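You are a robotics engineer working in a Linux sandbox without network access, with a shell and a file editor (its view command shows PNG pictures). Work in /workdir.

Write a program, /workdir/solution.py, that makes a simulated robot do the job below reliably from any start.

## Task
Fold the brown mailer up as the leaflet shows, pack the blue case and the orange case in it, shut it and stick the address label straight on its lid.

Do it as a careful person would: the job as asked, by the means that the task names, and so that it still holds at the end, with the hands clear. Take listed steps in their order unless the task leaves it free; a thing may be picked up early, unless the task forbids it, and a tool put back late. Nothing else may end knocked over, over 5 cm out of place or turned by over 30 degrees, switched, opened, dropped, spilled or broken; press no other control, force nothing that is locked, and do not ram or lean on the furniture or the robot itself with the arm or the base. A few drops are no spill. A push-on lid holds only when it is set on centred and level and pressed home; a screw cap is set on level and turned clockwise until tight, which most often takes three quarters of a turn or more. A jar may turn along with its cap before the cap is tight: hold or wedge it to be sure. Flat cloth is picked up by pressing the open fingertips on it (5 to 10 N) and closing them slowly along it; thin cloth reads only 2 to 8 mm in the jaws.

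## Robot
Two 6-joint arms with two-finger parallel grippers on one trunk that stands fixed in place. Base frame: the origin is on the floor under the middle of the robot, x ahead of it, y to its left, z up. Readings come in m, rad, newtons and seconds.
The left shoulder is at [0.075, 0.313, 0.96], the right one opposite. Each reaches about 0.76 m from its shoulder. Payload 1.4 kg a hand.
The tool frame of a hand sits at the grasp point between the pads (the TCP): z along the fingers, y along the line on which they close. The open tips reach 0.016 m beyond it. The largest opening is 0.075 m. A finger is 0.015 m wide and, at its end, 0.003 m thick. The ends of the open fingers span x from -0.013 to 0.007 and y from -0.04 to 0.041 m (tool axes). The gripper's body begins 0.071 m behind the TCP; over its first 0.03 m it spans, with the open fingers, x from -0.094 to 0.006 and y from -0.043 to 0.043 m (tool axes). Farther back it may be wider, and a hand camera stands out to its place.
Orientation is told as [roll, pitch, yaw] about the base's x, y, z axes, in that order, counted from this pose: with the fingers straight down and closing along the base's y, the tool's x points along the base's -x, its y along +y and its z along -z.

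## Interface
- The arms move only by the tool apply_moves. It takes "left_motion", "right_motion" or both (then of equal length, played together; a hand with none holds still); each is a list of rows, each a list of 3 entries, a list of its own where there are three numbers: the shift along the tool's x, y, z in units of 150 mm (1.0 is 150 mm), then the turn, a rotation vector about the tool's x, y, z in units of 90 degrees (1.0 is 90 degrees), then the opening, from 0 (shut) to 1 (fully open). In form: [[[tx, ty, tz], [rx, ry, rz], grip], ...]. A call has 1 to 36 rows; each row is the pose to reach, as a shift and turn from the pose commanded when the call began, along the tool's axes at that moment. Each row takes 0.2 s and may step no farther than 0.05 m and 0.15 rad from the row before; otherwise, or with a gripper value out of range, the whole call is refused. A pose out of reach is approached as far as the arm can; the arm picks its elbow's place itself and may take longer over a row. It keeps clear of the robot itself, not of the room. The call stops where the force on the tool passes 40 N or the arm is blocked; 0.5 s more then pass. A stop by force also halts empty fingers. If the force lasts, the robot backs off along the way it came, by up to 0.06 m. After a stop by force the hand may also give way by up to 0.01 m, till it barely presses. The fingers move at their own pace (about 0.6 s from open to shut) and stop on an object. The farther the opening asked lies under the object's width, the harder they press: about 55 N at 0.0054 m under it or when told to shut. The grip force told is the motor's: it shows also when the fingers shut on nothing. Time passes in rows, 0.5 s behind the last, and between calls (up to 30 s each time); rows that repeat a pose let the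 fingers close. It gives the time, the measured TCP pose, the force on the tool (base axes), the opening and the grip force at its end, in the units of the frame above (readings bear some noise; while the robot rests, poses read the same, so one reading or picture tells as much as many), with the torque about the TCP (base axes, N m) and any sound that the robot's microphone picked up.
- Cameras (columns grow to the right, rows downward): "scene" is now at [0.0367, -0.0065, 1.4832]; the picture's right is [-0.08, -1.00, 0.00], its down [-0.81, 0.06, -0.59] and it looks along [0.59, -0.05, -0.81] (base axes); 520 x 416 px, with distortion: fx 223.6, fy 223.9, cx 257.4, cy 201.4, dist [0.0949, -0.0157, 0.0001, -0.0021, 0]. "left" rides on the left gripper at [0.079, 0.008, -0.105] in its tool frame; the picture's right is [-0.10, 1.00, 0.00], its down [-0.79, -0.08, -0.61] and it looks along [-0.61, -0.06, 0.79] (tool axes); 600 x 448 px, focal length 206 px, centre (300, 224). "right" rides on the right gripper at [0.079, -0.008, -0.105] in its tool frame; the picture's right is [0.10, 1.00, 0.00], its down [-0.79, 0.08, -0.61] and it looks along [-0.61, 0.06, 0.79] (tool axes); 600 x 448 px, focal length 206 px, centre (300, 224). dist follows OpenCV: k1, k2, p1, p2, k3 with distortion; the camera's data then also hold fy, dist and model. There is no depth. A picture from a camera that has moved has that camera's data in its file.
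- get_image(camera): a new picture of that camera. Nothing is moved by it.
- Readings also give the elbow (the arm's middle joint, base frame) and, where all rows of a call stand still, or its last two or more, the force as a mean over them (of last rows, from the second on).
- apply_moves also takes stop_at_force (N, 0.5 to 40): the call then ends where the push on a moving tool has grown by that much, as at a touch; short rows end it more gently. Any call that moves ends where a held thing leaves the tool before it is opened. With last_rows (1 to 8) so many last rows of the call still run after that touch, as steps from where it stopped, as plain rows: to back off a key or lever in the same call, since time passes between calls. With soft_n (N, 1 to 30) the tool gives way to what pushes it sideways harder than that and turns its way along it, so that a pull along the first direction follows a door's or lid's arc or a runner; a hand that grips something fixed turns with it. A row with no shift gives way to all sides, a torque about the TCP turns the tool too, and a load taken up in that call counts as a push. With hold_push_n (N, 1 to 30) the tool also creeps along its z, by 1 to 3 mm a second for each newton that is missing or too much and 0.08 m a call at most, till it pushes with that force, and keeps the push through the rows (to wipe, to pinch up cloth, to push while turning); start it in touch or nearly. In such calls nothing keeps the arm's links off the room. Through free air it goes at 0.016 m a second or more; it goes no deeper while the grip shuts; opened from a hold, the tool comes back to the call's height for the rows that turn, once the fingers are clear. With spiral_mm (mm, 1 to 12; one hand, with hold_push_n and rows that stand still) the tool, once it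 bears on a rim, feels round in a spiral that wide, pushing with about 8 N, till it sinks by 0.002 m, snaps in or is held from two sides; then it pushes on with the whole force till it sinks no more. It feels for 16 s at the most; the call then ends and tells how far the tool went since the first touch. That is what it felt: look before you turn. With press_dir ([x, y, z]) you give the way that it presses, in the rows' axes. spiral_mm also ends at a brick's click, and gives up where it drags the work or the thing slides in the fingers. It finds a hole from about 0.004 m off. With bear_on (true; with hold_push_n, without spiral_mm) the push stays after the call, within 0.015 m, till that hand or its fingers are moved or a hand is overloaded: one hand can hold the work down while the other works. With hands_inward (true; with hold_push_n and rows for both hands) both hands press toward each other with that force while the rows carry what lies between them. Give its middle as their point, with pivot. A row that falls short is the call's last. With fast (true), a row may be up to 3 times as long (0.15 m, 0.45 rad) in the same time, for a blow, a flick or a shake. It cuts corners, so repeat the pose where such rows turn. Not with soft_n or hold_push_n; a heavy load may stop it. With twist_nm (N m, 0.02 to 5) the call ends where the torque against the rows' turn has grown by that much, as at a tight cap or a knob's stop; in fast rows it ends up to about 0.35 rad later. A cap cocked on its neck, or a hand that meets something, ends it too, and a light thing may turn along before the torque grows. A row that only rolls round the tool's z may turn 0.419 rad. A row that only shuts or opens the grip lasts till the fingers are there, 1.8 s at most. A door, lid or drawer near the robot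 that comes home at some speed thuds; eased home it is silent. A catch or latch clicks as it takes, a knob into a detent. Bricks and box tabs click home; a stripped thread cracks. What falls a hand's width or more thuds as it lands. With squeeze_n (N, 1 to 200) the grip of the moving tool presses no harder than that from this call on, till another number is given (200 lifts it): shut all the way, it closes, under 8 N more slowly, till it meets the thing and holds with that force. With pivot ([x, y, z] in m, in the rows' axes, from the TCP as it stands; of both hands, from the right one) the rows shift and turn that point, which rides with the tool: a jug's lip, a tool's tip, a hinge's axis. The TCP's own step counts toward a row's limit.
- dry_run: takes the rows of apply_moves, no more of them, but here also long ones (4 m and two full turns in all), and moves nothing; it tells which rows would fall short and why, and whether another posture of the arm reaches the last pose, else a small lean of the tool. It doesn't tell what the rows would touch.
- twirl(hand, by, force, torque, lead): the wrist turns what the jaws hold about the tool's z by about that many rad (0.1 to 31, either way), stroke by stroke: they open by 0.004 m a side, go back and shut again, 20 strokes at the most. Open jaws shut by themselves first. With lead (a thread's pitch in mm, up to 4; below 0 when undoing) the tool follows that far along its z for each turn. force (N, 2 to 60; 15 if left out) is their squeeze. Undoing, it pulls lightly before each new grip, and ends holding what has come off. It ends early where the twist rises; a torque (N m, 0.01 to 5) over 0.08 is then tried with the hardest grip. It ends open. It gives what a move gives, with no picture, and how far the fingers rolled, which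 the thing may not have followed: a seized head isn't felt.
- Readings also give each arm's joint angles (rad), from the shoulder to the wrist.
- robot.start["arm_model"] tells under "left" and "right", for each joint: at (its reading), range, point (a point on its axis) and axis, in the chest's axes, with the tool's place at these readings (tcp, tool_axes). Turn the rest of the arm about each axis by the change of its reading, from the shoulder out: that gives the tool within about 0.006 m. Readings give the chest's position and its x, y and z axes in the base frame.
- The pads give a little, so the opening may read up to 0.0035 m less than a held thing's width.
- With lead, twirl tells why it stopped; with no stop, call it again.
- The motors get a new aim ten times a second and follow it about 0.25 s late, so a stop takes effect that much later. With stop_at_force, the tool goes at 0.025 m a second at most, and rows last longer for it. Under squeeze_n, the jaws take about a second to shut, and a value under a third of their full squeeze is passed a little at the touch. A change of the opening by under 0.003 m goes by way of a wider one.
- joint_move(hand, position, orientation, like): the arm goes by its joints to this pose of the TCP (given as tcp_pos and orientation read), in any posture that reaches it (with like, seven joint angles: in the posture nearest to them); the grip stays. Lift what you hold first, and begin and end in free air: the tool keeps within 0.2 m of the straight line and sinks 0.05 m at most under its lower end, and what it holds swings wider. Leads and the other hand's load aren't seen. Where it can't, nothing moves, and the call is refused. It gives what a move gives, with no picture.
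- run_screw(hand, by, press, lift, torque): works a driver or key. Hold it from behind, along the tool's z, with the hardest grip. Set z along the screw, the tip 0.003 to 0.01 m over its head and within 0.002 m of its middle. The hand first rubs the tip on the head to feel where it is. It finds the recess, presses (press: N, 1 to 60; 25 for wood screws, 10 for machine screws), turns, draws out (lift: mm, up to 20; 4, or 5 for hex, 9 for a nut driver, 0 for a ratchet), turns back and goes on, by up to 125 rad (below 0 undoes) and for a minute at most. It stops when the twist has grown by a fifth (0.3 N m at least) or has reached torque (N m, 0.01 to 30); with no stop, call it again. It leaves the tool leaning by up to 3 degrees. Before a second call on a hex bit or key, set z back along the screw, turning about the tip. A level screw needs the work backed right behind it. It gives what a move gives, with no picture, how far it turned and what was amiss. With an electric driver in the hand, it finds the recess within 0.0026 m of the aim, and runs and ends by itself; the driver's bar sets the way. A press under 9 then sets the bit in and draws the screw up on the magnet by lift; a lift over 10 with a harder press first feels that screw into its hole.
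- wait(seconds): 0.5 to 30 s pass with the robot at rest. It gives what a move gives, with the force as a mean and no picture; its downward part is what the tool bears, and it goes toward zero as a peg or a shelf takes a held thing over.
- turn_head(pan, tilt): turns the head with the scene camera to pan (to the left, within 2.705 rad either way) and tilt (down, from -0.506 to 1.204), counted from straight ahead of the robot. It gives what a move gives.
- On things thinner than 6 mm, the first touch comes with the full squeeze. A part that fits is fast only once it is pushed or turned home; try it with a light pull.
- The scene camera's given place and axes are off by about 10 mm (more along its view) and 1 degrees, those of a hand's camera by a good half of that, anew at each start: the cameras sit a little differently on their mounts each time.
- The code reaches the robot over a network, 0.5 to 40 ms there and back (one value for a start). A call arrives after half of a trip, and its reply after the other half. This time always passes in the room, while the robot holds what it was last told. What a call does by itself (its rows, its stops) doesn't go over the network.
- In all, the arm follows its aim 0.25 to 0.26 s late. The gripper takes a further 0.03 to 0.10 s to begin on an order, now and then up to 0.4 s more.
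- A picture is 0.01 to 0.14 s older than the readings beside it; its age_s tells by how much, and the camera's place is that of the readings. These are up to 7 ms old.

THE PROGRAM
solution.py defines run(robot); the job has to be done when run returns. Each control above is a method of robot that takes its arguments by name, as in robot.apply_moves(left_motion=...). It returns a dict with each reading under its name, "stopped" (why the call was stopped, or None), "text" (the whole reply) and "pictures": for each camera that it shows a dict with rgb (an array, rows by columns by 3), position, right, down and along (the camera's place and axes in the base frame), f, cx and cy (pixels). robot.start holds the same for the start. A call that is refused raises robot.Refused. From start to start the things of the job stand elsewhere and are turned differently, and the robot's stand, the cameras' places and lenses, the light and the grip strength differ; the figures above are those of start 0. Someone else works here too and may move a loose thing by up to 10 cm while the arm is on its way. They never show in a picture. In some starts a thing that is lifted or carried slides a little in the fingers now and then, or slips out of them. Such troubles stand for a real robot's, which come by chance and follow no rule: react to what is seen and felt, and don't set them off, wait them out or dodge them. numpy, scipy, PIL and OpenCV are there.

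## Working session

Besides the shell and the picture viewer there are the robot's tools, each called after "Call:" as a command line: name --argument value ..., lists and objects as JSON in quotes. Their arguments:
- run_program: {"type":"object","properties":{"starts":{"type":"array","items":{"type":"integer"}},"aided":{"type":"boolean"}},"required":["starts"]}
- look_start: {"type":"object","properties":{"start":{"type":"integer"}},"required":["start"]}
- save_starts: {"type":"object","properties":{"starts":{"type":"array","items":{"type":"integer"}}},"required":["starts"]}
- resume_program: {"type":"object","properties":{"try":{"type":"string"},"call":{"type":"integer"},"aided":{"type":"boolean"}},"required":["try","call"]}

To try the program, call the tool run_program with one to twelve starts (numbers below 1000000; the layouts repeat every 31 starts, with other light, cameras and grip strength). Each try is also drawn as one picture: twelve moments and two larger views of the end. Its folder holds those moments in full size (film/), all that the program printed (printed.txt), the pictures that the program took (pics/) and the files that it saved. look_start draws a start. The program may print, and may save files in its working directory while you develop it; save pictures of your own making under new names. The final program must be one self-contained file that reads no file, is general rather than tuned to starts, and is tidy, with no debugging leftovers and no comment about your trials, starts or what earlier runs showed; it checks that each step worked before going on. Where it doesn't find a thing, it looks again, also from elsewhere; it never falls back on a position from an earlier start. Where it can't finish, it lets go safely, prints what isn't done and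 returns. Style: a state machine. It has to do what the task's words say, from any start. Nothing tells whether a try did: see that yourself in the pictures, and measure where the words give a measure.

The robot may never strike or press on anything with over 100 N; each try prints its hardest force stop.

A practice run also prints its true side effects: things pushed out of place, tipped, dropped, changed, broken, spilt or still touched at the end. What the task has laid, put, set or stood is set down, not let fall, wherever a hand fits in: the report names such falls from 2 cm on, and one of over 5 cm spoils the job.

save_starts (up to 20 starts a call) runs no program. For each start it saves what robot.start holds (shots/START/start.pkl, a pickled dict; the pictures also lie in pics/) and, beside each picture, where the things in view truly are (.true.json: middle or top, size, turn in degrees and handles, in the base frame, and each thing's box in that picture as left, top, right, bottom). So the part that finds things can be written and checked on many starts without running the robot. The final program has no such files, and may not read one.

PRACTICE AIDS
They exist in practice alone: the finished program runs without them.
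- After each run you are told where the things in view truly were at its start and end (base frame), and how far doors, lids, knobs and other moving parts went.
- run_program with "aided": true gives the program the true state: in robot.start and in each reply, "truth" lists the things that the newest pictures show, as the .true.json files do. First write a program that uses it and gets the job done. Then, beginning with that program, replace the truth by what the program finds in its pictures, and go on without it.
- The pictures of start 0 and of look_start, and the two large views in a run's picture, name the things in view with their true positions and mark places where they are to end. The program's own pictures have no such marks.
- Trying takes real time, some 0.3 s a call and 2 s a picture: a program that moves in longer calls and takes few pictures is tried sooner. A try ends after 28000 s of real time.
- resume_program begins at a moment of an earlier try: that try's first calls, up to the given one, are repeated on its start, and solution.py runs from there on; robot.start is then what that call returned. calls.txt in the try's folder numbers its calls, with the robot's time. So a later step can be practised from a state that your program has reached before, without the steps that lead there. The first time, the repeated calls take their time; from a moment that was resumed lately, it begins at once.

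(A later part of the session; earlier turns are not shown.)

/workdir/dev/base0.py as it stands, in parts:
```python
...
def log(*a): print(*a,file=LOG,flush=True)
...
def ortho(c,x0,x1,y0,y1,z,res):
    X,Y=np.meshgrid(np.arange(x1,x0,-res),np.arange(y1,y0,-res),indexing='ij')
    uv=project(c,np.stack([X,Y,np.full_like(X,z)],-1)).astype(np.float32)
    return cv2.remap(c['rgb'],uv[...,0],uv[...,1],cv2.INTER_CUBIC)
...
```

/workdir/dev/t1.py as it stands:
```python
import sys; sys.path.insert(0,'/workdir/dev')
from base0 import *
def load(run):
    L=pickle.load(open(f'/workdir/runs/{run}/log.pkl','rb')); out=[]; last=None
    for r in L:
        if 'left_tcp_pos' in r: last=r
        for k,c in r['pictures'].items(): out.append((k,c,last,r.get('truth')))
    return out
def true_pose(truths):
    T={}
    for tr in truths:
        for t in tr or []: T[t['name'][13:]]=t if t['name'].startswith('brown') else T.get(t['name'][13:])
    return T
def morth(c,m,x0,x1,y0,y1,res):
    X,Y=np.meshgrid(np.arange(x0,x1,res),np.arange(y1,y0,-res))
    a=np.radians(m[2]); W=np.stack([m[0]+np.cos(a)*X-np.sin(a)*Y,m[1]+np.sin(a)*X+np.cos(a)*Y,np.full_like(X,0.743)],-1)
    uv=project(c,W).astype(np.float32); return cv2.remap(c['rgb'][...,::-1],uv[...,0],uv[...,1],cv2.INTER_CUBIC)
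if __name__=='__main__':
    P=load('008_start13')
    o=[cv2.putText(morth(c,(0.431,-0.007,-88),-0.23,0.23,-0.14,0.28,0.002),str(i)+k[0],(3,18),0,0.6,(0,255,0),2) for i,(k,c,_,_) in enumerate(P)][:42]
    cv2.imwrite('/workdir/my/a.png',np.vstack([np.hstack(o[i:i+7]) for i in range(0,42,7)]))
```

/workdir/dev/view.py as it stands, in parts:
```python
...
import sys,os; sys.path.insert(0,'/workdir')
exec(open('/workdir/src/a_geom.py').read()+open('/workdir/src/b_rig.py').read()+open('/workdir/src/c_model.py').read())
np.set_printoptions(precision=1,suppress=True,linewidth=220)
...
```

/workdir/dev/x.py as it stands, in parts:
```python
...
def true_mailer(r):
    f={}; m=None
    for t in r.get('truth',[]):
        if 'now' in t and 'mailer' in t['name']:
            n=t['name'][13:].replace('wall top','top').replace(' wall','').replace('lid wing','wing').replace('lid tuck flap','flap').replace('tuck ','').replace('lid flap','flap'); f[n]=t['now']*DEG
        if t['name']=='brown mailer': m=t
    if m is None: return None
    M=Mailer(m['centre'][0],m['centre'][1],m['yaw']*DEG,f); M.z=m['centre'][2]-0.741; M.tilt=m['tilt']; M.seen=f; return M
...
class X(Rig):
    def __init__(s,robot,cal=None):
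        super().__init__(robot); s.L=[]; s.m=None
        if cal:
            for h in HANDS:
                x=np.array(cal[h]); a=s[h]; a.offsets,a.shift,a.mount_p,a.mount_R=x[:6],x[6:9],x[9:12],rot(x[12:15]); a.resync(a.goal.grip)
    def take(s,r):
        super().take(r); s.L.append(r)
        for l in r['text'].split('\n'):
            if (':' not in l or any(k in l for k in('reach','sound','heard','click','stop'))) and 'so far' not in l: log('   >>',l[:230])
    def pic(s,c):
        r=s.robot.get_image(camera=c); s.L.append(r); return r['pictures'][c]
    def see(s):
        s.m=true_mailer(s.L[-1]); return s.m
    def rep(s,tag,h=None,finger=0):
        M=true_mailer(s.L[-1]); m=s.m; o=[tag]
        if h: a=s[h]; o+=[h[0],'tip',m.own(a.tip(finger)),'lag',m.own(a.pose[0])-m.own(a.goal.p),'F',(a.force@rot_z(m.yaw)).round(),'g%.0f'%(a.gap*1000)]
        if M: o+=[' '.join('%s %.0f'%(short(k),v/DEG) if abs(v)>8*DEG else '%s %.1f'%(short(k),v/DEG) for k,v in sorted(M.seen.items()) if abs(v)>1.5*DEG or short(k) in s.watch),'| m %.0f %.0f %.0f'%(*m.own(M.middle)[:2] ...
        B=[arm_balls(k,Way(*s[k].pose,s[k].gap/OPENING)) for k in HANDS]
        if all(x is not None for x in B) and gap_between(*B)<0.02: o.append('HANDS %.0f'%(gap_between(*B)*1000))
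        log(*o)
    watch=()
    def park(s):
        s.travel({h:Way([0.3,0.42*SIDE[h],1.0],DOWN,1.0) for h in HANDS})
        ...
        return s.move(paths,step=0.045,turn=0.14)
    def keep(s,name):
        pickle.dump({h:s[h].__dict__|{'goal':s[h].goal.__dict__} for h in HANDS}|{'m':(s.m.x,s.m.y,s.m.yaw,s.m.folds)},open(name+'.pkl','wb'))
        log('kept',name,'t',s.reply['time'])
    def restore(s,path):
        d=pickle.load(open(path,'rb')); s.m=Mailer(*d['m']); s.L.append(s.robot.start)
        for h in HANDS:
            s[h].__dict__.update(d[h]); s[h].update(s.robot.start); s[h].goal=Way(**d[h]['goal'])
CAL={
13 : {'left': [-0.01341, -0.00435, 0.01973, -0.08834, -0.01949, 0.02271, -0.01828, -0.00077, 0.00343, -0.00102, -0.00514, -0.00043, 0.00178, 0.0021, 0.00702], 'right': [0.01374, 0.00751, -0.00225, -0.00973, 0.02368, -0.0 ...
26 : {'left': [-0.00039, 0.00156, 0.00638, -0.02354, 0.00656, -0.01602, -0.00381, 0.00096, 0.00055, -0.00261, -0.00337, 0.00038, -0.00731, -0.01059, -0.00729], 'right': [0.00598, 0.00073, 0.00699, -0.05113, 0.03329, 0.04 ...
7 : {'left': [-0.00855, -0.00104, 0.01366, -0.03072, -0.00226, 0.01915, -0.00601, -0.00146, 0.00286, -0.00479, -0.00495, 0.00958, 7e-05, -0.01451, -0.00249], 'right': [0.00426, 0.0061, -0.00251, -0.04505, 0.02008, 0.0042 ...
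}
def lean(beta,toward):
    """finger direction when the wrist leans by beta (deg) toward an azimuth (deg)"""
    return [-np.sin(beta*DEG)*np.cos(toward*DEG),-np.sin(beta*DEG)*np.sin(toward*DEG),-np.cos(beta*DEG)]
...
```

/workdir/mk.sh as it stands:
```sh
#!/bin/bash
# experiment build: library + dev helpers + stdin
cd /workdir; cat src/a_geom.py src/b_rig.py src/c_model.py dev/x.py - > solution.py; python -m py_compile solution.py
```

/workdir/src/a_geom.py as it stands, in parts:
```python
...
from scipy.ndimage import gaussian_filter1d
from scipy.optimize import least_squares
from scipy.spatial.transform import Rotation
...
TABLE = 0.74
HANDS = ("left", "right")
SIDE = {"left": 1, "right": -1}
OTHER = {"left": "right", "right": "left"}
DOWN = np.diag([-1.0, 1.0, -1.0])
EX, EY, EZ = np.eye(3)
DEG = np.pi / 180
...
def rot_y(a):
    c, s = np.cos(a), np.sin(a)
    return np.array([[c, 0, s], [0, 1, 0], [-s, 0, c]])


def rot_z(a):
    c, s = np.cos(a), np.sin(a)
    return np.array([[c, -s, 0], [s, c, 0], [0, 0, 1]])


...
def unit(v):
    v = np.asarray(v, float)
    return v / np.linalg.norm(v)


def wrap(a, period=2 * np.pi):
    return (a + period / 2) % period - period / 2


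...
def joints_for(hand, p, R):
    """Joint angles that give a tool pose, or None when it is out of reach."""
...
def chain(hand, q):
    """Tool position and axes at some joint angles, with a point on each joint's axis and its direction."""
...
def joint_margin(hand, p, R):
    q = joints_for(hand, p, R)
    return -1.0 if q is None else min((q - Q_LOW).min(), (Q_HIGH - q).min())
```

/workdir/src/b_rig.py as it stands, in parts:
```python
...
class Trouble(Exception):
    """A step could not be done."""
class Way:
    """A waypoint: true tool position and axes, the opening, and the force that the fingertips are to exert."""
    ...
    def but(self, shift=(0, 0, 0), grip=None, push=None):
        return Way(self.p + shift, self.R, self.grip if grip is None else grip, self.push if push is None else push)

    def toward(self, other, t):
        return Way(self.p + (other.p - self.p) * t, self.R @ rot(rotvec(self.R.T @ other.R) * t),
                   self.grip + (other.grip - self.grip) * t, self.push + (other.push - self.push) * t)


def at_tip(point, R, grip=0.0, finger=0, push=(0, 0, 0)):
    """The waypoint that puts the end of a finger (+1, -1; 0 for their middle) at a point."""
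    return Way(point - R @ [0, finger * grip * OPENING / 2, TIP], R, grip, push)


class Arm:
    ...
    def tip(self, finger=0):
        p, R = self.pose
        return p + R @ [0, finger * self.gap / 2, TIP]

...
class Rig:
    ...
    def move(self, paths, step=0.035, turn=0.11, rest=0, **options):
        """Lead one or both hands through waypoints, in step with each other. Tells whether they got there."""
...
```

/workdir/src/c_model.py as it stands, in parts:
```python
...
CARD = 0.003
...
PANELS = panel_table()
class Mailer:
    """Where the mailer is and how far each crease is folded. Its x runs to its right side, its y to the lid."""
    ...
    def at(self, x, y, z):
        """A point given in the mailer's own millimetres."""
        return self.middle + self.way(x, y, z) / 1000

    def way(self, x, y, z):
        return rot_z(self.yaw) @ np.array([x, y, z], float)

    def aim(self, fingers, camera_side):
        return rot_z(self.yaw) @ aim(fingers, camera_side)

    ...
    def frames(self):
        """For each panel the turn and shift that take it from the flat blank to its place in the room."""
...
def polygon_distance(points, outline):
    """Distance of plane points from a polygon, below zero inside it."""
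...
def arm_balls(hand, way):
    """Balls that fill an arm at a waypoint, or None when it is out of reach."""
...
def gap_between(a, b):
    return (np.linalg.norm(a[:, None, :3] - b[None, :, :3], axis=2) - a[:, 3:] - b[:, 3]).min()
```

View /workdir/my/scenes0.png

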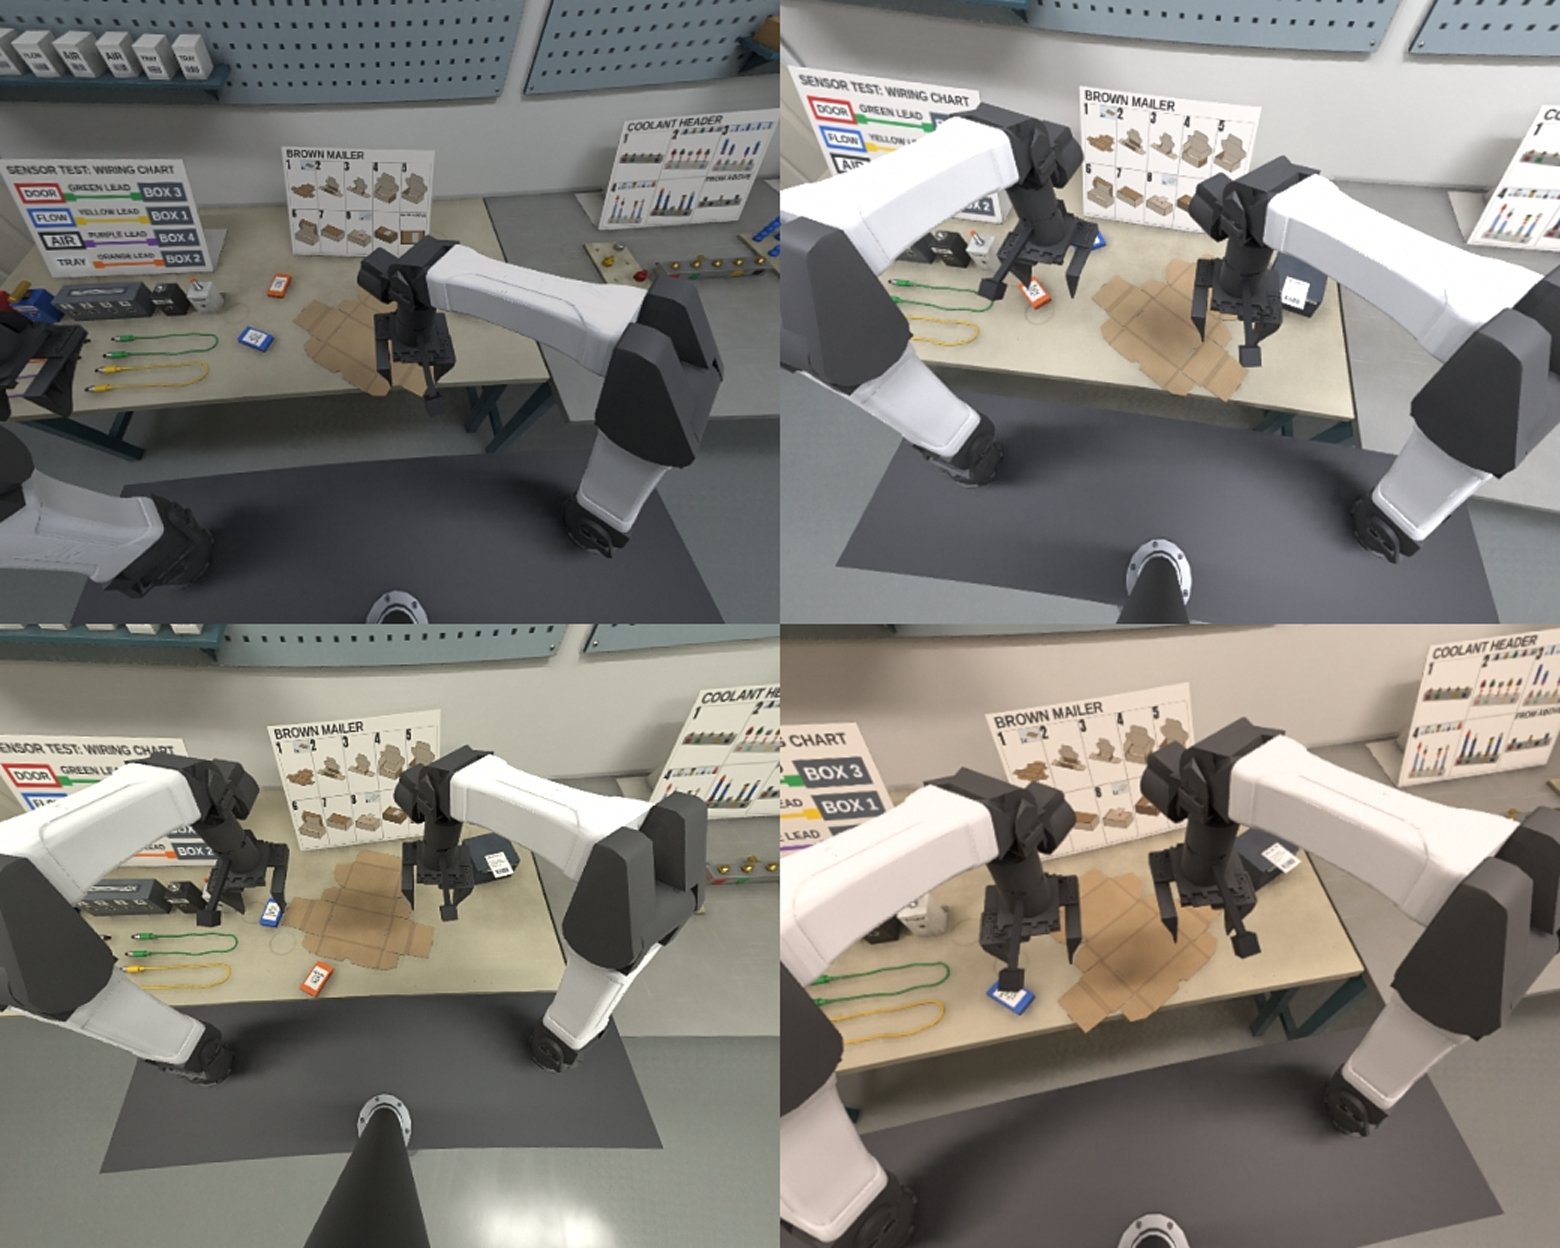

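```bash
cd /workdir && cat dev/base0.py dev/t1.py | head -60; python - <<'E'
import json,glob
for s in range(31):
    for f in glob.glob(f'shots/{s}/pics/*.true.json'):
        for t in json.load(open(f))['things']:
            if 'feeder' in t['name']: print(s,t)
E
cat runs/036_start13/calls.txt | cut -c1-150 | tail -5; ls -la --time-style=full-iso runs/036_start13 | head
```

```text
import numpy as np, cv2, pickle, json, time
from scipy.spatial.transform import Rotation as Rot
np.set_printoptions(precision=4,suppress=True,linewidth=200)
DOWN=np.diag([-1.,1.,-1.])
def R_of(rpy): return Rot.from_euler('xyz',rpy).as_matrix()@DOWN
def rpy_of(R): return Rot.from_matrix(R@DOWN.T).as_euler('xyz')
def rv(R): return Rot.from_matrix(R).as_rotvec()
def ex(v): return Rot.from_rotvec(v).as_matrix()
LOG=open('log.txt','a') if __name__!='base0' else None
def log(*a): print(*a,file=LOG,flush=True)
class Bot:
    def __init__(s,robot):
        s.r=robot; s.last=robot.start
        s.p={h:np.array(s.last[h+'_tcp_pos'],float) for h in('left','right')}
        s.R={h:R_of(s.last[h+'_orientation']) for h in('left','right')}
        s.g={h:1.0 for h in s.p}
        s.log=[]
    def rows(s,h,p,R,g,n):
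        dp=s.R[h].T@(np.array(p)-s.p[h]); dr=rv(s.R[h].T@R)
        return [[list(map(float,dp*k/n/0.15)),list(map(float,dr*k/n/(np.pi/2))),float(g)] for k in range(1,n+1)]
    def go(s,v=0.04,hold=0,kw={},**T):
        n=1
        for h,(p,R,g) in T.items():
            n=max(n,int(np.ceil(np.linalg.norm(np.array(p)-s.p[h])/v)),int(np.ceil(np.linalg.norm(rv(s.R[h].T@R))/0.14)))
        a={}
        for h,(p,R,g) in T.items():
            rows=s.rows(h,p,R,g,n); a[h+'_motion']=rows+[rows[-1]]*hold
        s.last=s.r.apply_moves(**a,**kw)
        for h,(p,R,g) in T.items():
            s.p[h]=np.array(p,float); s.R[h]=R; s.g[h]=g
            log(h,'cmd',s.p[h],'err',np.array(s.last[h+'_tcp_pos'])-s.p[h],'rot',rv(R_of(s.last[h+'_orientation'])@R.T),'F',s.last[h+'_wrist_force'],s.last['stopped'])
        for l in s.last['text'].split('\n'):
            if 'reach' in l or 'sound' in l or 'heard' in l: log(l)
        s.log.append(s.last)
        return s.last
    def pic(s,c):
        r=s.r.get_image(camera=c); s.log.append(r); return r['pictures'][c]
    def save(s):
        pickle.dump(s.log,open('log.pkl','wb'))
def Rx(a): c,s=np.cos(a),np.sin(a); return np.array([[1,0,0],[0,c,-s],[0,s,c]])
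def Ry(a): c,s=np.cos(a),np.sin(a); return np.array([[c,0,s],[0,1,0],[-s,0,c]])
def Rz(a): c,s=np.cos(a),np.sin(a); return np.array([[c,-s,0],[s,c,0],[0,0,1]])
SIDE={'left':1,'right':-1}
QLO=np.array([-2.583,-1.536,0.035,-1.536,0.035,-2.059]); QHI=np.array([3.019,2.059,3.054,1.536,3.107,2.059])
L1=0.264; L2=np.hypot(0.245,0.06); B2=np.arctan2(0.06,0.245)
def ik(h,p,R):
    s=SIDE[h]; W=np.array(p)-R@[0.044,0,0.1663]-[0.06,0.3*s,0.96]
    t=np.arctan2(W[1],W[0]); M=Rz(-t)@R@DOWN
    phi,al,ga=Rot.from_matrix(M).as_euler('YXZ')
    r=np.hypot(W[0],W[1])-0.02+0.074*np.sin(phi); z=W[2]+0.074*np.cos(phi)
    d=np.hypot(r,z); c=(d*d-L1*L1-L2*L2)/(2*L1*L2)
    if abs(c)>1: return None
    e=np.arccos(c); q2=np.arctan2(r,z)-np.arctan2(L2*np.sin(e),L1+L2*np.cos(e)); q3=e+B2
    return np.array([-s*t,q2,q3,phi-q2-q3+np.pi,np.pi/2+s*al,s*ga])
def ok(h,p,R,m=0.03):
    q=ik(h,p,R)
    return q is not None and (q>QLO+m).all() and (q<QHI-m).all() and q[2]>B2+0.25
def cam_R(c): return np.array([c['right'],c['down'],c['along']],float).T
def cam_K(c): return np.array([[c['f'],0,c['cx']],[0,c.get('fy',c['f']),c['cy']],[0,0,1.]])
def project(c,P):
15 {'name': 'label feeder', 'centre': [0.612, -0.232, 0.777], 'size': [0.12, 0.118, 0.075], 'yaw': -101.0, 'tilt': 0, 'foot_top_z': [0.74, 0.815], 'box': [312, 108, 355, 151]}
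15 {'name': 'label feeder', 'centre': [0.612, -0.232, 0.777], 'size': [0.12, 0.118, 0.075], 'yaw': -101.0, 'tilt': 0, 'foot_top_z': [0.74, 0.815], 'box': [395, 245, 448, 289]}
15 {'name': 'label feeder', 'centre': [0.612, -0.232, 0.777], 'size': [0.12, 0.118, 0.075], 'yaw': -101.0, 'tilt': 0, 'foot_top_z': [0.74, 0.815], 'box': [56, 253, 152, 310]}
17 {'name': 'label feeder', 'centre': [0.461, -0.349, 0.777], 'size': [0.12, 0.118, 0.075], 'yaw': -78.0, 'tilt': 0, 'foot_top_z': [0.74, 0.815], 'box': [316, 173, 360, 208]}
17 {'name': 'label feeder', 'centre': [0.461, -0.349, 0.777], 'size': [0.12, 0.118, 0.075], 'yaw': -78.0, 'tilt': 0, 'foot_top_z': [0.74, 0.815], 'box': [115, 159, 233, 249]}
17 {'name': 'label feeder', 'centre': [0.461, -0.349, 0.777], 'size': [0.12, 0.118, 0.075], 'yaw': -78.0, 'tilt': 0, 'foot_top_z': [0.74, 0.815], 'box': [0, 236, 109, 323]}
25 {'name': 'label feeder', 'centre': [0.394, -0.178, 0.777], 'size': [0.12, 0.118, 0.075], 'yaw': -100.0, 'tilt': 0, 'foot_top_z': [0.74, 0.815], 'box': [312, 192, 358, 237]}
25 {'name': 'label feeder', 'centre': [0.394, -0.178, 0.777], 'size': [0.12, 0.118, 0.075], 'yaw': -100.0, 'tilt': 0, 'foot_top_z': [0.74, 0.815], 'box': [113, 161, 222, 252]}
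25 {'name': 'label feeder', 'centre': [0.394, -0.178, 0.777], 'size': [0.12, 0.118, 0.075], 'yaw': -100.0, 'tilt': 0, 'foot_top_z': [0.74, 0.815], 'box': [0, 168, 98, 243]}
35 65.1 s apply_moves
36 65.8 s apply_moves
37 66.5 s apply_moves
38 68.2 s apply_moves
39 68.2 s get_image
total 1228
drwxr-xr-x  4 agent agent    4096 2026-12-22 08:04:00.788348208 +0000 .
drwxr-xr-x 40 agent agent    4096 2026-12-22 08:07:40.324356232 +0000 ..
-rw-r--r--  1 agent agent    2881 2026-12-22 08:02:57.773081976 +0000 base.pkl
-rw-r--r--  1 agent agent     834 1970-01-01 00:00:00.000000000 +0000 calls.txt
drwxr-xr-x  2 agent agent    4096 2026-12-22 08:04:00.780348208 +0000 film
-rw-r--r--  1 agent agent 1188655 1970-01-01 00:00:00.000000000 +0000 film.png
-rw-r--r--  1 agent agent    2871 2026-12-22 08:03:05.689554504 +0000 held.pkl
-rw-r--r--  1 agent agent    2884 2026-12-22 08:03:34.852459246 +0000 lifted.pkl
-rw-r--r--  1 agent agent    1390 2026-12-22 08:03:34.852459246 +0000 log.txt
```

```bash
cd /workdir && ls -la --time-style=full-iso runs/008_start*/log.* runs/007_start13/log.txt | cut -c30-; tail -qn1 runs/008_start*/calls.txt; for d in runs/008*; do grep -c get_image $d/calls.txt; done; ls -ld --time-style=full-iso runs/00[789]*|cut -c30-; cat > /tmp/e.py <<'E'
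exec(open('/workdir/dev/base0.py').read().replace("LOG=open('log.txt','a') if __name__!='base0' else None","LOG=None"))
import inspect
E
sed -n 58,80p dev/base0.py; cat dev/t1.py | head -30
```

```text
4375 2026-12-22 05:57:57.616071780 +0000 runs/008_start13/log.pkl
6468 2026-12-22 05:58:04.860072045 +0000 runs/008_start26/log.pkl
3915 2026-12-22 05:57:58.180071801 +0000 runs/008_start7/log.pkl
86 72.4 s apply_moves
86 73.9 s apply_moves
86 78.2 s apply_moves
43
43
43
 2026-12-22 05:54:33.780064330 +0000 runs/007_start13
 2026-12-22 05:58:07.800072152 +0000 runs/008_start13
 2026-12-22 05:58:13.884072375 +0000 runs/008_start26
 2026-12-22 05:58:07.724072150 +0000 runs/008_start7
 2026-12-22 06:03:01.632082892 +0000 runs/009_start26
def cam_R(c): return np.array([c['right'],c['down'],c['along']],float).T
def cam_K(c): return np.array([[c['f'],0,c['cx']],[0,c.get('fy',c['f']),c['cy']],[0,0,1.]])
def project(c,P):
    X=(np.asarray(P,float)-c['position'])@cam_R(c)
    x,y=X[...,0]/X[...,2],X[...,1]/X[...,2]
    if 'dist' in c:
        k1,k2,p1,p2,k3=c['dist']; r2=x*x+y*y; k=1+k1*r2+k2*r2*r2+k3*r2**3
        x,y=x*k+2*p1*x*y+p2*(r2+2*x*x),y*k+p1*(r2+2*y*y)+2*p2*x*y
    return np.stack([x*c['f']+c['cx'],y*c.get('fy',c['f'])+c['cy']],-1)
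def on_plane(c,uv,z):
    uv=np.asarray(uv,float).reshape(-1,1,2)
    n=cv2.undistortPoints(uv,cam_K(c),np.array(c.get('dist',np.zeros(5)),float)).reshape(-1,2)
    d=np.c_[n,np.ones(len(n))]@cam_R(c).T
    return c['position']+d*((z-c['position'][2])/d[:,2])[:,None]
def ortho(c,x0,x1,y0,y1,z,res):
    X,Y=np.meshgrid(np.arange(x1,x0,-res),np.arange(y1,y0,-res),indexing='ij')
    uv=project(c,np.stack([X,Y,np.full_like(X,z)],-1)).astype(np.float32)
    return cv2.remap(c['rgb'],uv[...,0],uv[...,1],cv2.INTER_CUBIC)
def angles(r):
    o={}
    for t in r.get('truth',[]):
        if 'now' in t and 'mailer' in t['name']: o[''.join(w[0] for w in t['name'].split()[2:])]=t['now']
        if t['name']=='brown mailer': o['m']=(t['centre'],t['yaw'],t['tilt'])
import sys; sys.path.insert(0,'/workdir/dev')
from base0 import *
def load(run):
    L=pickle.load(open(f'/workdir/runs/{run}/log.pkl','rb')); out=[]; last=None
    for r in L:
        if 'left_tcp_pos' in r: last=r
        for k,c in r['pictures'].items(): out.append((k,c,last,r.get('truth')))
    return out
def true_pose(truths):
    T={}
    for tr in truths:
        for t in tr or []: T[t['name'][13:]]=t if t['name'].startswith('brown') else T.get(t['name'][13:])
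    return T
def morth(c,m,x0,x1,y0,y1,res):
    X,Y=np.meshgrid(np.arange(x0,x1,res),np.arange(y1,y0,-res))
    a=np.radians(m[2]); W=np.stack([m[0]+np.cos(a)*X-np.sin(a)*Y,m[1]+np.sin(a)*X+np.cos(a)*Y,np.full_like(X,0.743)],-1)
    uv=project(c,W).astype(np.float32); return cv2.remap(c['rgb'][...,::-1],uv[...,0],uv[...,1],cv2.INTER_CUBIC)
if __name__=='__main__':
    P=load('008_start13')
    o=[cv2.putText(morth(c,(0.431,-0.007,-88),-0.23,0.23,-0.14,0.28,0.002),str(i)+k[0],(3,18),0,0.6,(0,255,0),2) for i,(k,c,_,_) in enumerate(P)][:42]
    cv2.imwrite('/workdir/my/a.png',np.vstack([np.hstack(o[i:i+7]) for i in range(0,42,7)]))ls: cannot access 'runs/007_start13/log.txt': No such file or directory
```

```bash
cd /workdir && cat > src/d_plan.py <<'E'


# ---------------------------------------------------------------- finding a way through the room

PARK = {h: Way([0.3, 0.42 * SIDE[h], 1.0], DOWN, 1.0) for h in HANDS}
TRUNK_X, TRUNK_Z = 0.16, 0.87


class Block:
    """An upright box: the middle of its top, its length along its own x and y, and its turn."""

    def __init__(self, top, size, yaw):
        self.top, self.size, self.yaw = np.array(top, float), np.array(size, float), yaw

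    def distance(self, points):
        own = (points - self.top) @ rot_z(self.yaw)
        out = np.c_[abs(own[:, :2]) - self.size / 2, own[:, 2]]
        return np.linalg.norm(np.maximum(out, 0), axis=1) + np.minimum(out.max(1), 0)


class Space:
    """What one arm has to keep clear of."""

    def __init__(self, hand, blocks, mailer=None, other=None):
        self.hand, self.blocks = hand, list(blocks)
        self.frames = mailer.frames() if mailer else {}
        self.other = arm_balls(OTHER[hand], other) if other else None

    def gaps(self, way):
        """The room that is left at a waypoint, to each thing."""
        balls = arm_balls(self.hand, way)
        if balls is None:
            return {"reach": -1.0}
        points, radius = balls[:, :3], balls[:, 3]
        gaps = {"joints": 0.25 * joint_margin(self.hand, way.p, way.R), "table": (points[:, 2] - radius).min() - TABLE,
                "trunk": (np.maximum(points[:, 0] - TRUNK_X, points[:, 2] - TRUNK_Z) - radius).min() + 0.01}
        for i, block in enumerate(self.blocks):
            gaps[i] = (block.distance(points) - radius).min()
        for name, (R, t) in self.frames.items():
            own = (points - t) @ R
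            height = abs(own[:, 2] - CARD / 2)
            near = height - radius < 0.04
            if near.any():
                aside = np.maximum(polygon_distance(own[near], PANELS[name][3]), 0)
                gaps[name] = (np.hypot(aside, height[near]) - radius[near]).min() - CARD / 2
        if self.other is not None:
            gaps["other arm"] = gap_between(balls, self.other)
        return gaps

    def gap(self, way, but=()):
        return min(gap for name, gap in self.gaps(way).items() if name not in but)

    def line(self, a, b):
        """Waypoints from one pose to another: straight for the tool when they are close, else for the joints."""
        qa, qb = joints_for(self.hand, a.p, a.R), joints_for(self.hand, b.p, b.R)
        n = int(max(np.linalg.norm(b.p - a.p) / 0.025, abs(qb - qa).max() / 0.09)) + 1
        steps = np.linspace(0, 1, n + 1)[1:]
        if abs(qb - qa).max() < 0.9 and np.allclose(a.R, b.R):
            return [a.toward(b, t) for t in steps]
        return [Way(*chain(self.hand, qa + (qb - qa) * t)[:2], a.grip + (b.grip - a.grip) * t) for t in steps]

    def route(self, start, goal, margin=0.02):
        """The shortest clear chain of lines between two poses, by way of poses above and behind them."""
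        ends = [(end, min(margin, self.gap(end) - 0.002)) for end in (start, goal)]

        def clear(way):
            return self.gap(way) >= min([margin] + [gap + 0.1 * np.linalg.norm(way.p - end.p) for end, gap in ends])

        detours = [end.but(EZ * up - end.R[:, 2] * back + EY * SIDE[self.hand] * out) for end in (start, goal)
                   for up, back, out in ((0.05, 0, 0), (0, 0.05, 0), (0.04, 0.08, 0), (0.12, 0, 0), (0.2, 0, 0), (0.12, 0.04, 0.12))]
        detours += [Way([x, y * SIDE[self.hand], z], R, goal.grip) for R in (start.R, goal.R, DOWN)
                    for x, y, z in ((0.3, 0.42, 1.0), (0.33, 0.25, 0.98))]
        nodes = [start, goal] + [way for way in detours if clear(way)]
        if joints_for(self.hand, goal.p, goal.R) is None:
            raise Trouble("a pose is out of the %s arm's reach" % self.hand)
        joints = np.array([joints_for(self.hand, way.p, way.R) for way in nodes]) * [1.5, 1.5, 1.5, 1, 1, 0.4]
        cost = np.linalg.norm(joints[:, None] - joints, axis=2) + 0.2
        checked = {}
        while True:
            length, before = dijkstra(cost, indices=0, return_predecessors=True)
            if not np.isfinite(length[1]):
                raise Trouble("the %s arm finds no clear way" % self.hand)
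            legs, i = [], 1
            while i:
                legs.insert(0, (before[i], i))
                i = before[i]
            for leg in legs:
                if leg not in checked:
                    checked[leg] = self.line(nodes[leg[0]], nodes[leg[1]])
                    if not all(map(clear, checked[leg])):
                        cost[leg] = np.inf
                        break
            else:
                return [way for leg in legs for way in checked[leg]]
E
sed -i 's/^from scipy.optimize import least_squares/from scipy.optimize import least_squares\nfrom scipy.sparse.csgraph import dijkstra/' src/a_geom.py
sed -i 's/src\/c_model.py dev/src\/c_model.py src\/d_plan.py dev/' mk.sh
sed -i "s#open('/workdir/src/c_model.py').read())#open('/workdir/src/c_model.py').read()+open('/workdir/src/d_plan.py').read())#" dev/view.py
cat > /tmp/o.py <<'E'
import sys; sys.path.insert(0,'/workdir/dev')
from base0 import *
import glob
L=pickle.load(open('/workdir/runs/008_start13/log.pkl','rb'))
for r in L:
    if 'scene' in r['pictures']: c=r['pictures']['scene']
im=ortho(c,0.1,0.95,-0.6,0.75,0.74,0.0015)[...,::-1].copy()
for x in np.arange(0.2,0.95,0.1): v=int((0.95-x)/0.0015); cv2.line(im,(0,v),(900,v),(0,0,255),1); cv2.putText(im,'%.1f'%x,(0,v),0,0.4,(0,255,0))
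for y in np.arange(-0.5,0.75,0.1): u=int((0.75-y)/0.0015); cv2.line(im,(u,0),(u,900),(0,0,255),1); cv2.putText(im,'%.1f'%y,(u,12),0,0.4,(0,255,0))
cv2.imwrite('/workdir/my/a.png',im)
E
python /tmp/o.py
```

```text
(no output)
```

View /workdir/my/a.png

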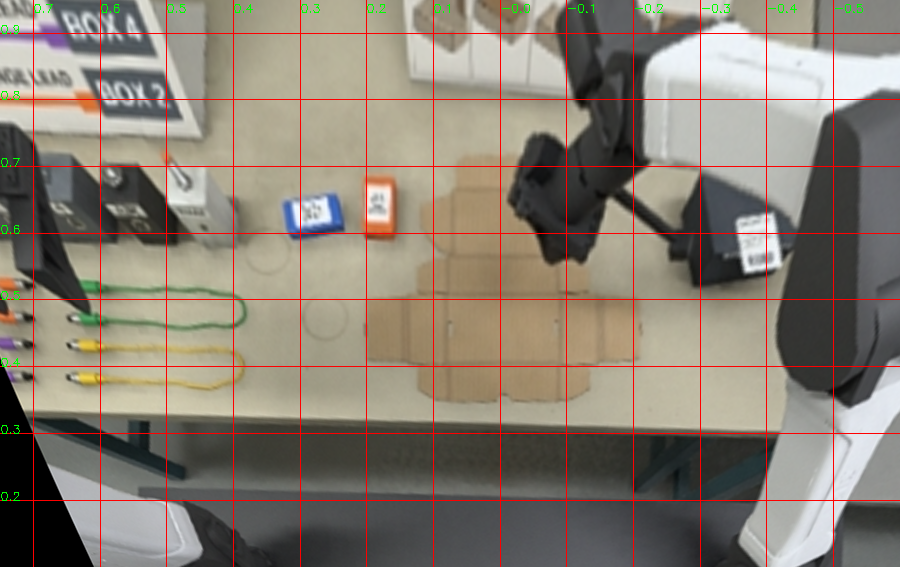

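```bash
cd /workdir && python - <<'E'
s=open('dev/x.py').read()
a=s.index("    def park(s):"); b=s.index("    def keep(s,name)")
s=s[:a]+'''    blocks={}
    def space(s,h,m='now',but=()):
        return Space(h,[v for k,v in s.blocks.items() if k not in but],s.m if m=='now' else m,Way(*s[OTHER[h]].pose,s[OTHER[h]].goal.grip))
    def go(s,h,w,**k):
        sp=s.space(h,**k); g=sp.gaps(w); n=min(g,key=g.get)
        if g[n]<0.004: log('   tight goal',h,n,'%.0f'%(g[n]*1000))
        return s.move({h:sp.route(s[h].goal,w)},step=0.045,turn=0.14)
    def travel(s,goals):
        for h,w in goals.items(): s.go(h,w)
    def park(s,*hs):
        s.travel({h:PARK[h] for h in hs or HANDS})
    def look(s):
        s.pic('scene'); s.see()
        for t in s.L[-1]['truth']:
            if t['name'].endswith(' case'): s.blocks[t['name']]=Block([*t['centre'][:2],t['foot_top_z'][1]],t['size'][:2],t['yaw']*DEG)
        return s.m
'''+s[b:]
s=s.replace("s.m=true_mailer(s.L[-1]); return s.m","""M=true_mailer(s.L[-1])
        if s.m is not None: M.folds=s.m.folds|M.seen
        s.m=M; return s.m""")
s=s.replace("|{'m':(s.m.x","|{'blocks':{k:v.__dict__ for k,v in s.blocks.items()},'m':(s.m.x")
s=s.replace("s.L.append(s.robot.start)\n","s.L.append(s.robot.start); s.blocks={k:Block(**v) for k,v in d['blocks'].items()}\n")
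s+='''
ROOM13={'switches':Block([0.59,0.65,0.83],[0.08,0.52],0),'chart':Block([0.755,0.66,1.0],[0.09,0.46],0),'leaflet':Block([0.82,-0.02,1.0],[0.06,0.36],0),'feeder':Block([0.559,-0.33,0.815],[0.12,0.118],-79*DEG)}
def move_case(b,name,x,y,yaw):
    h='left'; c=b.blocks[name]; sp=b.space(h,but=[name]); best=None
    for flip in (0,np.pi):
      for end in (yaw*DEG,yaw*DEG+np.pi):
        for tilt in (0,-12,12,-24,24,-36,36):
            W=[at_tip(np.array([*p,TABLE+0.004+abs(tilt)*1e-4]),rot_z(a+flip+np.pi/2)@DOWN@rot_y(tilt*DEG),0.85) for p,a in((c.top[:2],c.yaw),((x,y),end))]
            g=min(min(sp.gap(w.but([0,0,z]),['table','front','floor']) for z in(0,0.04)) for w in W)
            sc=min(g,0.02)-abs(tilt)*1e-4-abs(wrap(end-c.yaw))*1e-3
            if best is None or sc>best[0]: best=sc,tilt,W
    log(name,best[:2]); a,z=best[2]
    b.go(h,a.but([0,0,0.05])); b.move({h:a},step=0.02); b.move({h:a.but(grip=0)},rest=1,squeeze_n=20); log('gap',b[h].gap)
    b.move({h:[a.but([0,0,0.03],0)]+sp.line(a.but([0,0,0.03],0),z.but([0,0,0.03],0))+[z.but([0,0,0.008],0),z.but(grip=0)]},step=0.025,rest=1)
    b.move({h:[z,z.but([0,0,0.001]),z.but([0,0,0.06])]},squeeze_n=200); b.blocks[name]=Block([x,y,0.757],c.size,yaw*DEG)
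SPOTS=[(x*s,y) for s in(1,-1) for x,y in((110,0),(110,30),(110,-30),(170,0),(100,-75),(55,-75),(100,75),(50,130),(50,175),(95,160),(40,222),(55,0))]+[(0,-70),(0,222),(0,150)]
def slide_step(b,to,F=6):
    m=b.m; a=wrap(to.yaw-m.yaw); mid=lambda k:Mailer(m.x+(to.x-m.x)*k,m.y+(to.y-m.y)*k,m.yaw+a*k)
    R={h:aim(lean(20,SIDE[h]*135),[-1,0,0]) for h in HANDS}
    W=lambda h,p,k,z=3,F=0,mu=0:at_tip(mid(k).at(*p,z),R[h],0,push=mu*F*unit(mid(k+.01).at(*p,0)-mid(k).at(*p,0)+1e-9)-F*EZ)
    ok={h:[p for p in SPOTS if all(Space(h,b.blocks.values()).gap(W(h,p,k),['table'])>0.012 and mid(k).at(*p,0)[0]>0.33 for k in(0,.5,1))] for h in HANDS}
    pairs=sorted(((p,q) for p in ok['left'] for q in ok['right']),key=lambda pq:-min(min((mid(k).at(*pq[0],0)-mid(k).at(*pq[1],0))[1] for k in(0,1)),0.3))
    p,q=pairs[0]; pts={'left':p,'right':q}
    for h in HANDS: b.go(h,W(h,pts[h],0,45))
    b.move({h:[W(h,pts[h],0,8),W(h,pts[h],0,3,F)] for h in HANDS},step=0.015)
    n=int(max(np.linalg.norm(mid(1).at(*pts[h],0)-mid(0).at(*pts[h],0)) for h in HANDS)/0.012)+1
    b.move({h:[W(h,pts[h],k,3,F,0.62) for k in np.linspace(0,1,n+1)] for h in HANDS},rest=1)
    lag={h:(b[h].tip()-mid(1).at(*pts[h],3))*1000 for h in HANDS}
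    b.move({h:[W(h,pts[h],1,3,F),W(h,pts[h],1),W(h,pts[h],1,45)] for h in HANDS}); m=b.see(); log('slid',pts,'to %.3f %.3f %.0f got %.3f %.3f %.0f'%(to.x,to.y,to.yaw/DEG,m.x,m.y,m.yaw/DEG),lag)
def slide(b,x,y,yaw):
    goal=Mailer(x,y,yaw*DEG); c=goal.at(0,40,0)
    for _ in range(7):
        m=b.m; a=wrap(goal.yaw-m.yaw)
        if abs(a)<3*DEG and np.hypot(m.x-x,m.y-y)<0.01: return
        a=m.yaw+a/np.ceil(abs(a)/(50*DEG)+1e-9); p=c-rot_z(a)@[0,0.04,0]
        slide_step(b,Mailer(p[0],p[1],a))
'''
open('dev/x.py','w').write(s)
E
./mk.sh <<'E'
def run(robot):
    b=X(robot,CAL[13]); b.blocks=dict(ROOM13); b.see(); b.park(); b.take(robot.turn_head(pan=0,tilt=1.0)); b.look()
    move_case(b,'orange case',0.325,0.335,0); move_case(b,'blue case',0.60,0.33,90)
    slide(b,0.42,0.04,0); b.park(); b.look(); b.keep('base')
E
```

```text
(no output)
```

Call:
run_program --starts '[13]' --aided true

```text
start 13: the program crashed; ended at 0 s after 0 calls; force stops 0; side effects: none; picture: runs/039_start13/film.png
truly, at the start (base frame, m): brown mailer middle [0.431, -0.007, 0.741], turned -88.0 degrees; blue case middle [0.578, 0.268, 0.748], turned 11.0 degrees; brown mailer inside top [0.435, -0.006, 0.743], turned -88.0 degrees; orange case middle [0.593, 0.175, 0.748], turned 90.0 degrees; address label middle [0.512, -0.339, 0.815], turned -79.0 degrees; brown mailer right front ear middle [0.359, -0.11, 0.741], turned to -0.0 degrees (shut 90.0, open 0.0); brown mailer right outer wall middle [0.434, -0.118, 0.741], turned to -0.0 degrees (shut 90.0, open 0.0); brown mailer front wall middle [0.354, -0.009, 0.741], turned to 0.0 degrees (shut 90.0, open 0.0); brown mailer right wall top middle [0.435, -0.148, 0.741], turned to -0.0 degrees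 (shut 90.0, open 0.0); brown mailer left front ear middle [0.352, 0.092, 0.741], turned to -0.0 degrees (shut 90.0, open 0.0); brown mailer right inner wall middle [0.436, -0.178, 0.741], turned to -0.0 degrees (shut 90.0, open 0.0); brown mailer left inner wall middle [0.426, 0.165, 0.741], turned to -0.0 degrees (shut 90.0, open 0.0); brown mailer left wall top middle [0.427, 0.135, 0.741], turned to -0.0 degrees (shut 90.0, open 0.0); brown mailer left outer wall middle [0.428, 0.104, 0.741], turned to -0.0 degrees (shut 90.0, open 0.0); brown mailer right back ear middle [0.51, -0.106, 0.741], turned to 0.0 degrees (shut 90.0, open 0.0); brown mailer back wall middle [0.508, -0.004, 0.741], turned to -0.0 degrees (shut 90.0, open 0.0)
truly, at the end (base frame, m): brown mailer middle [0.431, -0.007, 0.741], turned -88.0 degrees; blue case middle [0.578, 0.268, 0.748], turned 11.0 degrees; brown mailer inside top [0.435, -0.006, 0.743], turned -88.0 degrees; orange case middle [0.593, 0.175, 0.748], turned 90.0 degrees; address label middle [0.512, -0.339, 0.815], turned -79.0 degrees; brown mailer right front ear middle [0.359, -0.11, 0.741], turned to -0.0 degrees (shut 90.0, open 0.0); brown mailer right outer wall middle [0.434, -0.118, 0.741], turned to -0.0 degrees (shut 90.0, open 0.0); brown mailer front wall middle [0.354, -0.009, 0.741], turned to 0.0 degrees (shut 90.0, open 0.0); brown mailer right wall top middle [0.435, -0.148, 0.741], turned to -0.0 degrees (shut 90.0, open 0.0); brown mailer left front ear middle [0.352, 0.092, 0.741], turned to -0.0 degrees (shut 90.0, open 0.0); brown mailer right inner wall middle [0.436, -0.178, 0.741], turned to -0.0 degrees (shut 90.0, open 0.0); brown mailer left inner wall middle [0.426, 0.165, 0.741], turned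 to -0.0 degrees (shut 90.0, open 0.0); brown mailer left wall top middle [0.427, 0.135, 0.741], turned to -0.0 degrees (shut 90.0, open 0.0); brown mailer left outer wall middle [0.428, 0.104, 0.741], turned to -0.0 degrees (shut 90.0, open 0.0); brown mailer right back ear middle [0.51, -0.106, 0.741], turned to 0.0 degrees (shut 90.0, open 0.0); brown mailer back wall middle [0.508, -0.004, 0.741], turned to -0.0 degrees (shut 90.0, open 0.0)
truly, parts that move: brown mailer right front ear turns from 90 (shut) to 0 (open) degrees: -0 at the start, -0 to -0 on the way, -0 at the end; brown mailer right outer wall turns from 90 (shut) to 0 (open) degrees: -0 at the start, -0 to -0 on the way, -0 at the end; brown mailer front wall turns from 90 (shut) to 0 (open) degrees: 0 at the start, 0 to 0 on the way, 0 at the end; brown mailer right wall top turns from 90 (shut) to 0 (open) degrees: -0 at the start, -0 to -0 on the way, -0 at the end; brown mailer left front ear turns from 90 (shut) to 0 (open) degrees: -0 at the start, -0 to -0 on the way, -0 at the end; brown mailer right inner wall turns from 90 (shut) to 0 (open) degrees: -0 at the start, -0 to -0 on the way, -0 at the end; brown mailer left inner wall turns from 90 (shut) to 0 (open) degrees: -0 at the start, -0 to -0 on the way, -0 at the end; brown mailer left wall top turns from 90 (shut) to 0 (open) degrees: -0 at the start, -0 to -0 on the way, -0 at the end
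Traceback (most recent call last):
  File "solution.py", line 648, in run
    b=X(robot,CAL[13]); b.blocks=dict(ROOM13); b.see(); b.park(); b.take(robot.turn_head(pan=0,tilt=1.0)); b.look()
                                               ~~~~~^^
  File "solution.py", line 491, in see
    M=true_mailer(s.L[-1])
                  ~~~^^^^
IndexError: list index out of range
```

```bash
cd /workdir && ./l; tail -2 $(ls -d runs/*|tail -1)/calls.txt
```

```text
tail: cannot open 'runs/039_start13/calls.txt' for reading: No such file or directory
```

```bash
cd /workdir && sed -i 's/super().__init__(robot); s.L=\[\]; s.m=None/super().__init__(robot); s.L=[robot.start]; s.m=None/' dev/x.py && cat > dev/fake.py <<'E'
# kinematic smoke test of solution.py: no physics
import sys,os,pickle,json,glob,re,numpy as np
from scipy.spatial.transform import Rotation as Rot
os.makedirs('/tmp/fake',exist_ok=True); os.chdir('/tmp/fake'); open('log.txt','w')
src=open('/workdir/solution.py').read(); DOWN=np.diag([-1.,1,-1])
class Fake:
    class Refused(Exception): pass
    def __init__(s):
        s.start=pickle.load(open('/workdir/shots/13/start.pkl','rb'))
        T={t['name']:t for f in glob.glob('/workdir/shots/13/pics/*.true.json') for t in json.load(open(f))['things']}
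        k=re.search(r"restore\('(/[^']+)'\)",src)
        if k:
            d=pickle.load(open(k[1],'rb')); x,y,a,f=d['m']; T={'brown mailer':dict(T['brown mailer'],centre=[x,y,0.741],yaw=np.degrees(a))}
            for h in('left','right'):
                s.start[h+'_tcp_pos']=d[h]['told'][0]; s.start[h+'_orientation']=Rot.from_matrix(d[h]['told'][1]@DOWN).as_euler('xyz')
        s.start['truth']=list(T.values()); s.r=dict(s.start,text='',stopped=None); s.t=0
    def apply_moves(s,**k):
        s.r=dict(s.r)
        for h in('left','right'):
            if h+'_motion' in k:
                rows=k[h+'_motion']; assert len(rows)<=36; t,r,g=rows[-1]; R=Rot.from_euler('xyz',s.r[h+'_orientation']).as_matrix()@DOWN
                s.r[h+'_tcp_pos']=np.array(s.r[h+'_tcp_pos'])+R@t*0.15; s.r[h+'_orientation']=Rot.from_matrix(R@Rot.from_rotvec(np.array(r)*np.pi/2).as_matrix()@DOWN).as_euler('xyz'); s.r[h+'_finger_gap']=g*0.075
        s.t+=0.2*len(rows)+0.5; return s.r
    def get_image(s,camera): return s.r
    def turn_head(s,**k): return s.r
    def wait(s,seconds): s.t+=seconds; return s.r
g={}; exec(compile(src,'/workdir/solution.py','exec'),g); g['FAKE']=True; f=Fake()
try: g['run'](f)
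finally:
    for l in open('log.txt'):
        if len(sys.argv)>1 or 'tight' in l or 'CHECK' in l: print(l[:200],end='' if len(l)<=200 else '\n')
    print('fake time %.0f'%f.t)
E
cat > mk.sh <<'E'
#!/bin/bash
# experiment build: library + dev helpers + stdin, then a kinematic smoke test
cd /workdir; cat - > /tmp/exp.py; cat src/[a-d]_*.py dev/x.py /tmp/exp.py > solution.py; python dev/fake.py $1 2>&1 | tail -${2:-25}
E
echo "FAKE=False" >> dev/x.py; cat /tmp/exp.py 2>/dev/null; ./mk.sh v <<'E'
def run(robot):
    b=X(robot,CAL[13]); b.blocks=dict(ROOM13); b.see(); b.park(); b.take(robot.turn_head(pan=0,tilt=1.0)); b.look()
    move_case(b,'orange case',0.325,0.335,0); move_case(b,'blue case',0.60,0.33,90)
    slide(b,0.42,0.04,0); b.park(); b.look(); b.keep('base')
E
```

```text
   >> 
   tight goal left joints 3
fake time 31
Traceback (most recent call last):
  File "/workdir/dev/fake.py", line 28, in <module>
    try: g['run'](f)
         ~~~~~~~~^^^
  File "/workdir/solution.py", line 651, in run
    slide(b,0.42,0.04,0); b.park(); b.look(); b.keep('base')
    ~~~~~^^^^^^^^^^^^^^^
  File "/workdir/solution.py", line 646, in slide
    slide_step(b,Mailer(p[0],p[1],a))
    ~~~~~~~~~~^^^^^^^^^^^^^^^^^^^^^^^
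  File "/workdir/solution.py", line 634, in slide_step
    for h in HANDS: b.go(h,W(h,pts[h],0,45))
                    ~~~~^^^^^^^^^^^^^^^^^^^^
  File "/workdir/solution.py", line 508, in go
    return s.move({h:sp.route(s[h].goal,w)},step=0.045,turn=0.14)
           ~~~~~~^^^^^^^^^^^^^^^^^^^^^^^^^^^^^^^^^^^^^^^^^^^^^^^^
  File "/workdir/solution.py", line 216, in move
    row = {h: Way(*self[h].order(way[h]), way[h].grip) for h in paths}
                   ~~~~~~~~~~~~~^^^^^^^^
  File "/workdir/solution.py", line 176, in order
    raise Trouble("a pose is out of the %s arm's reach" % self.hand)
Trouble: a pose is out of the left arm's reach
```

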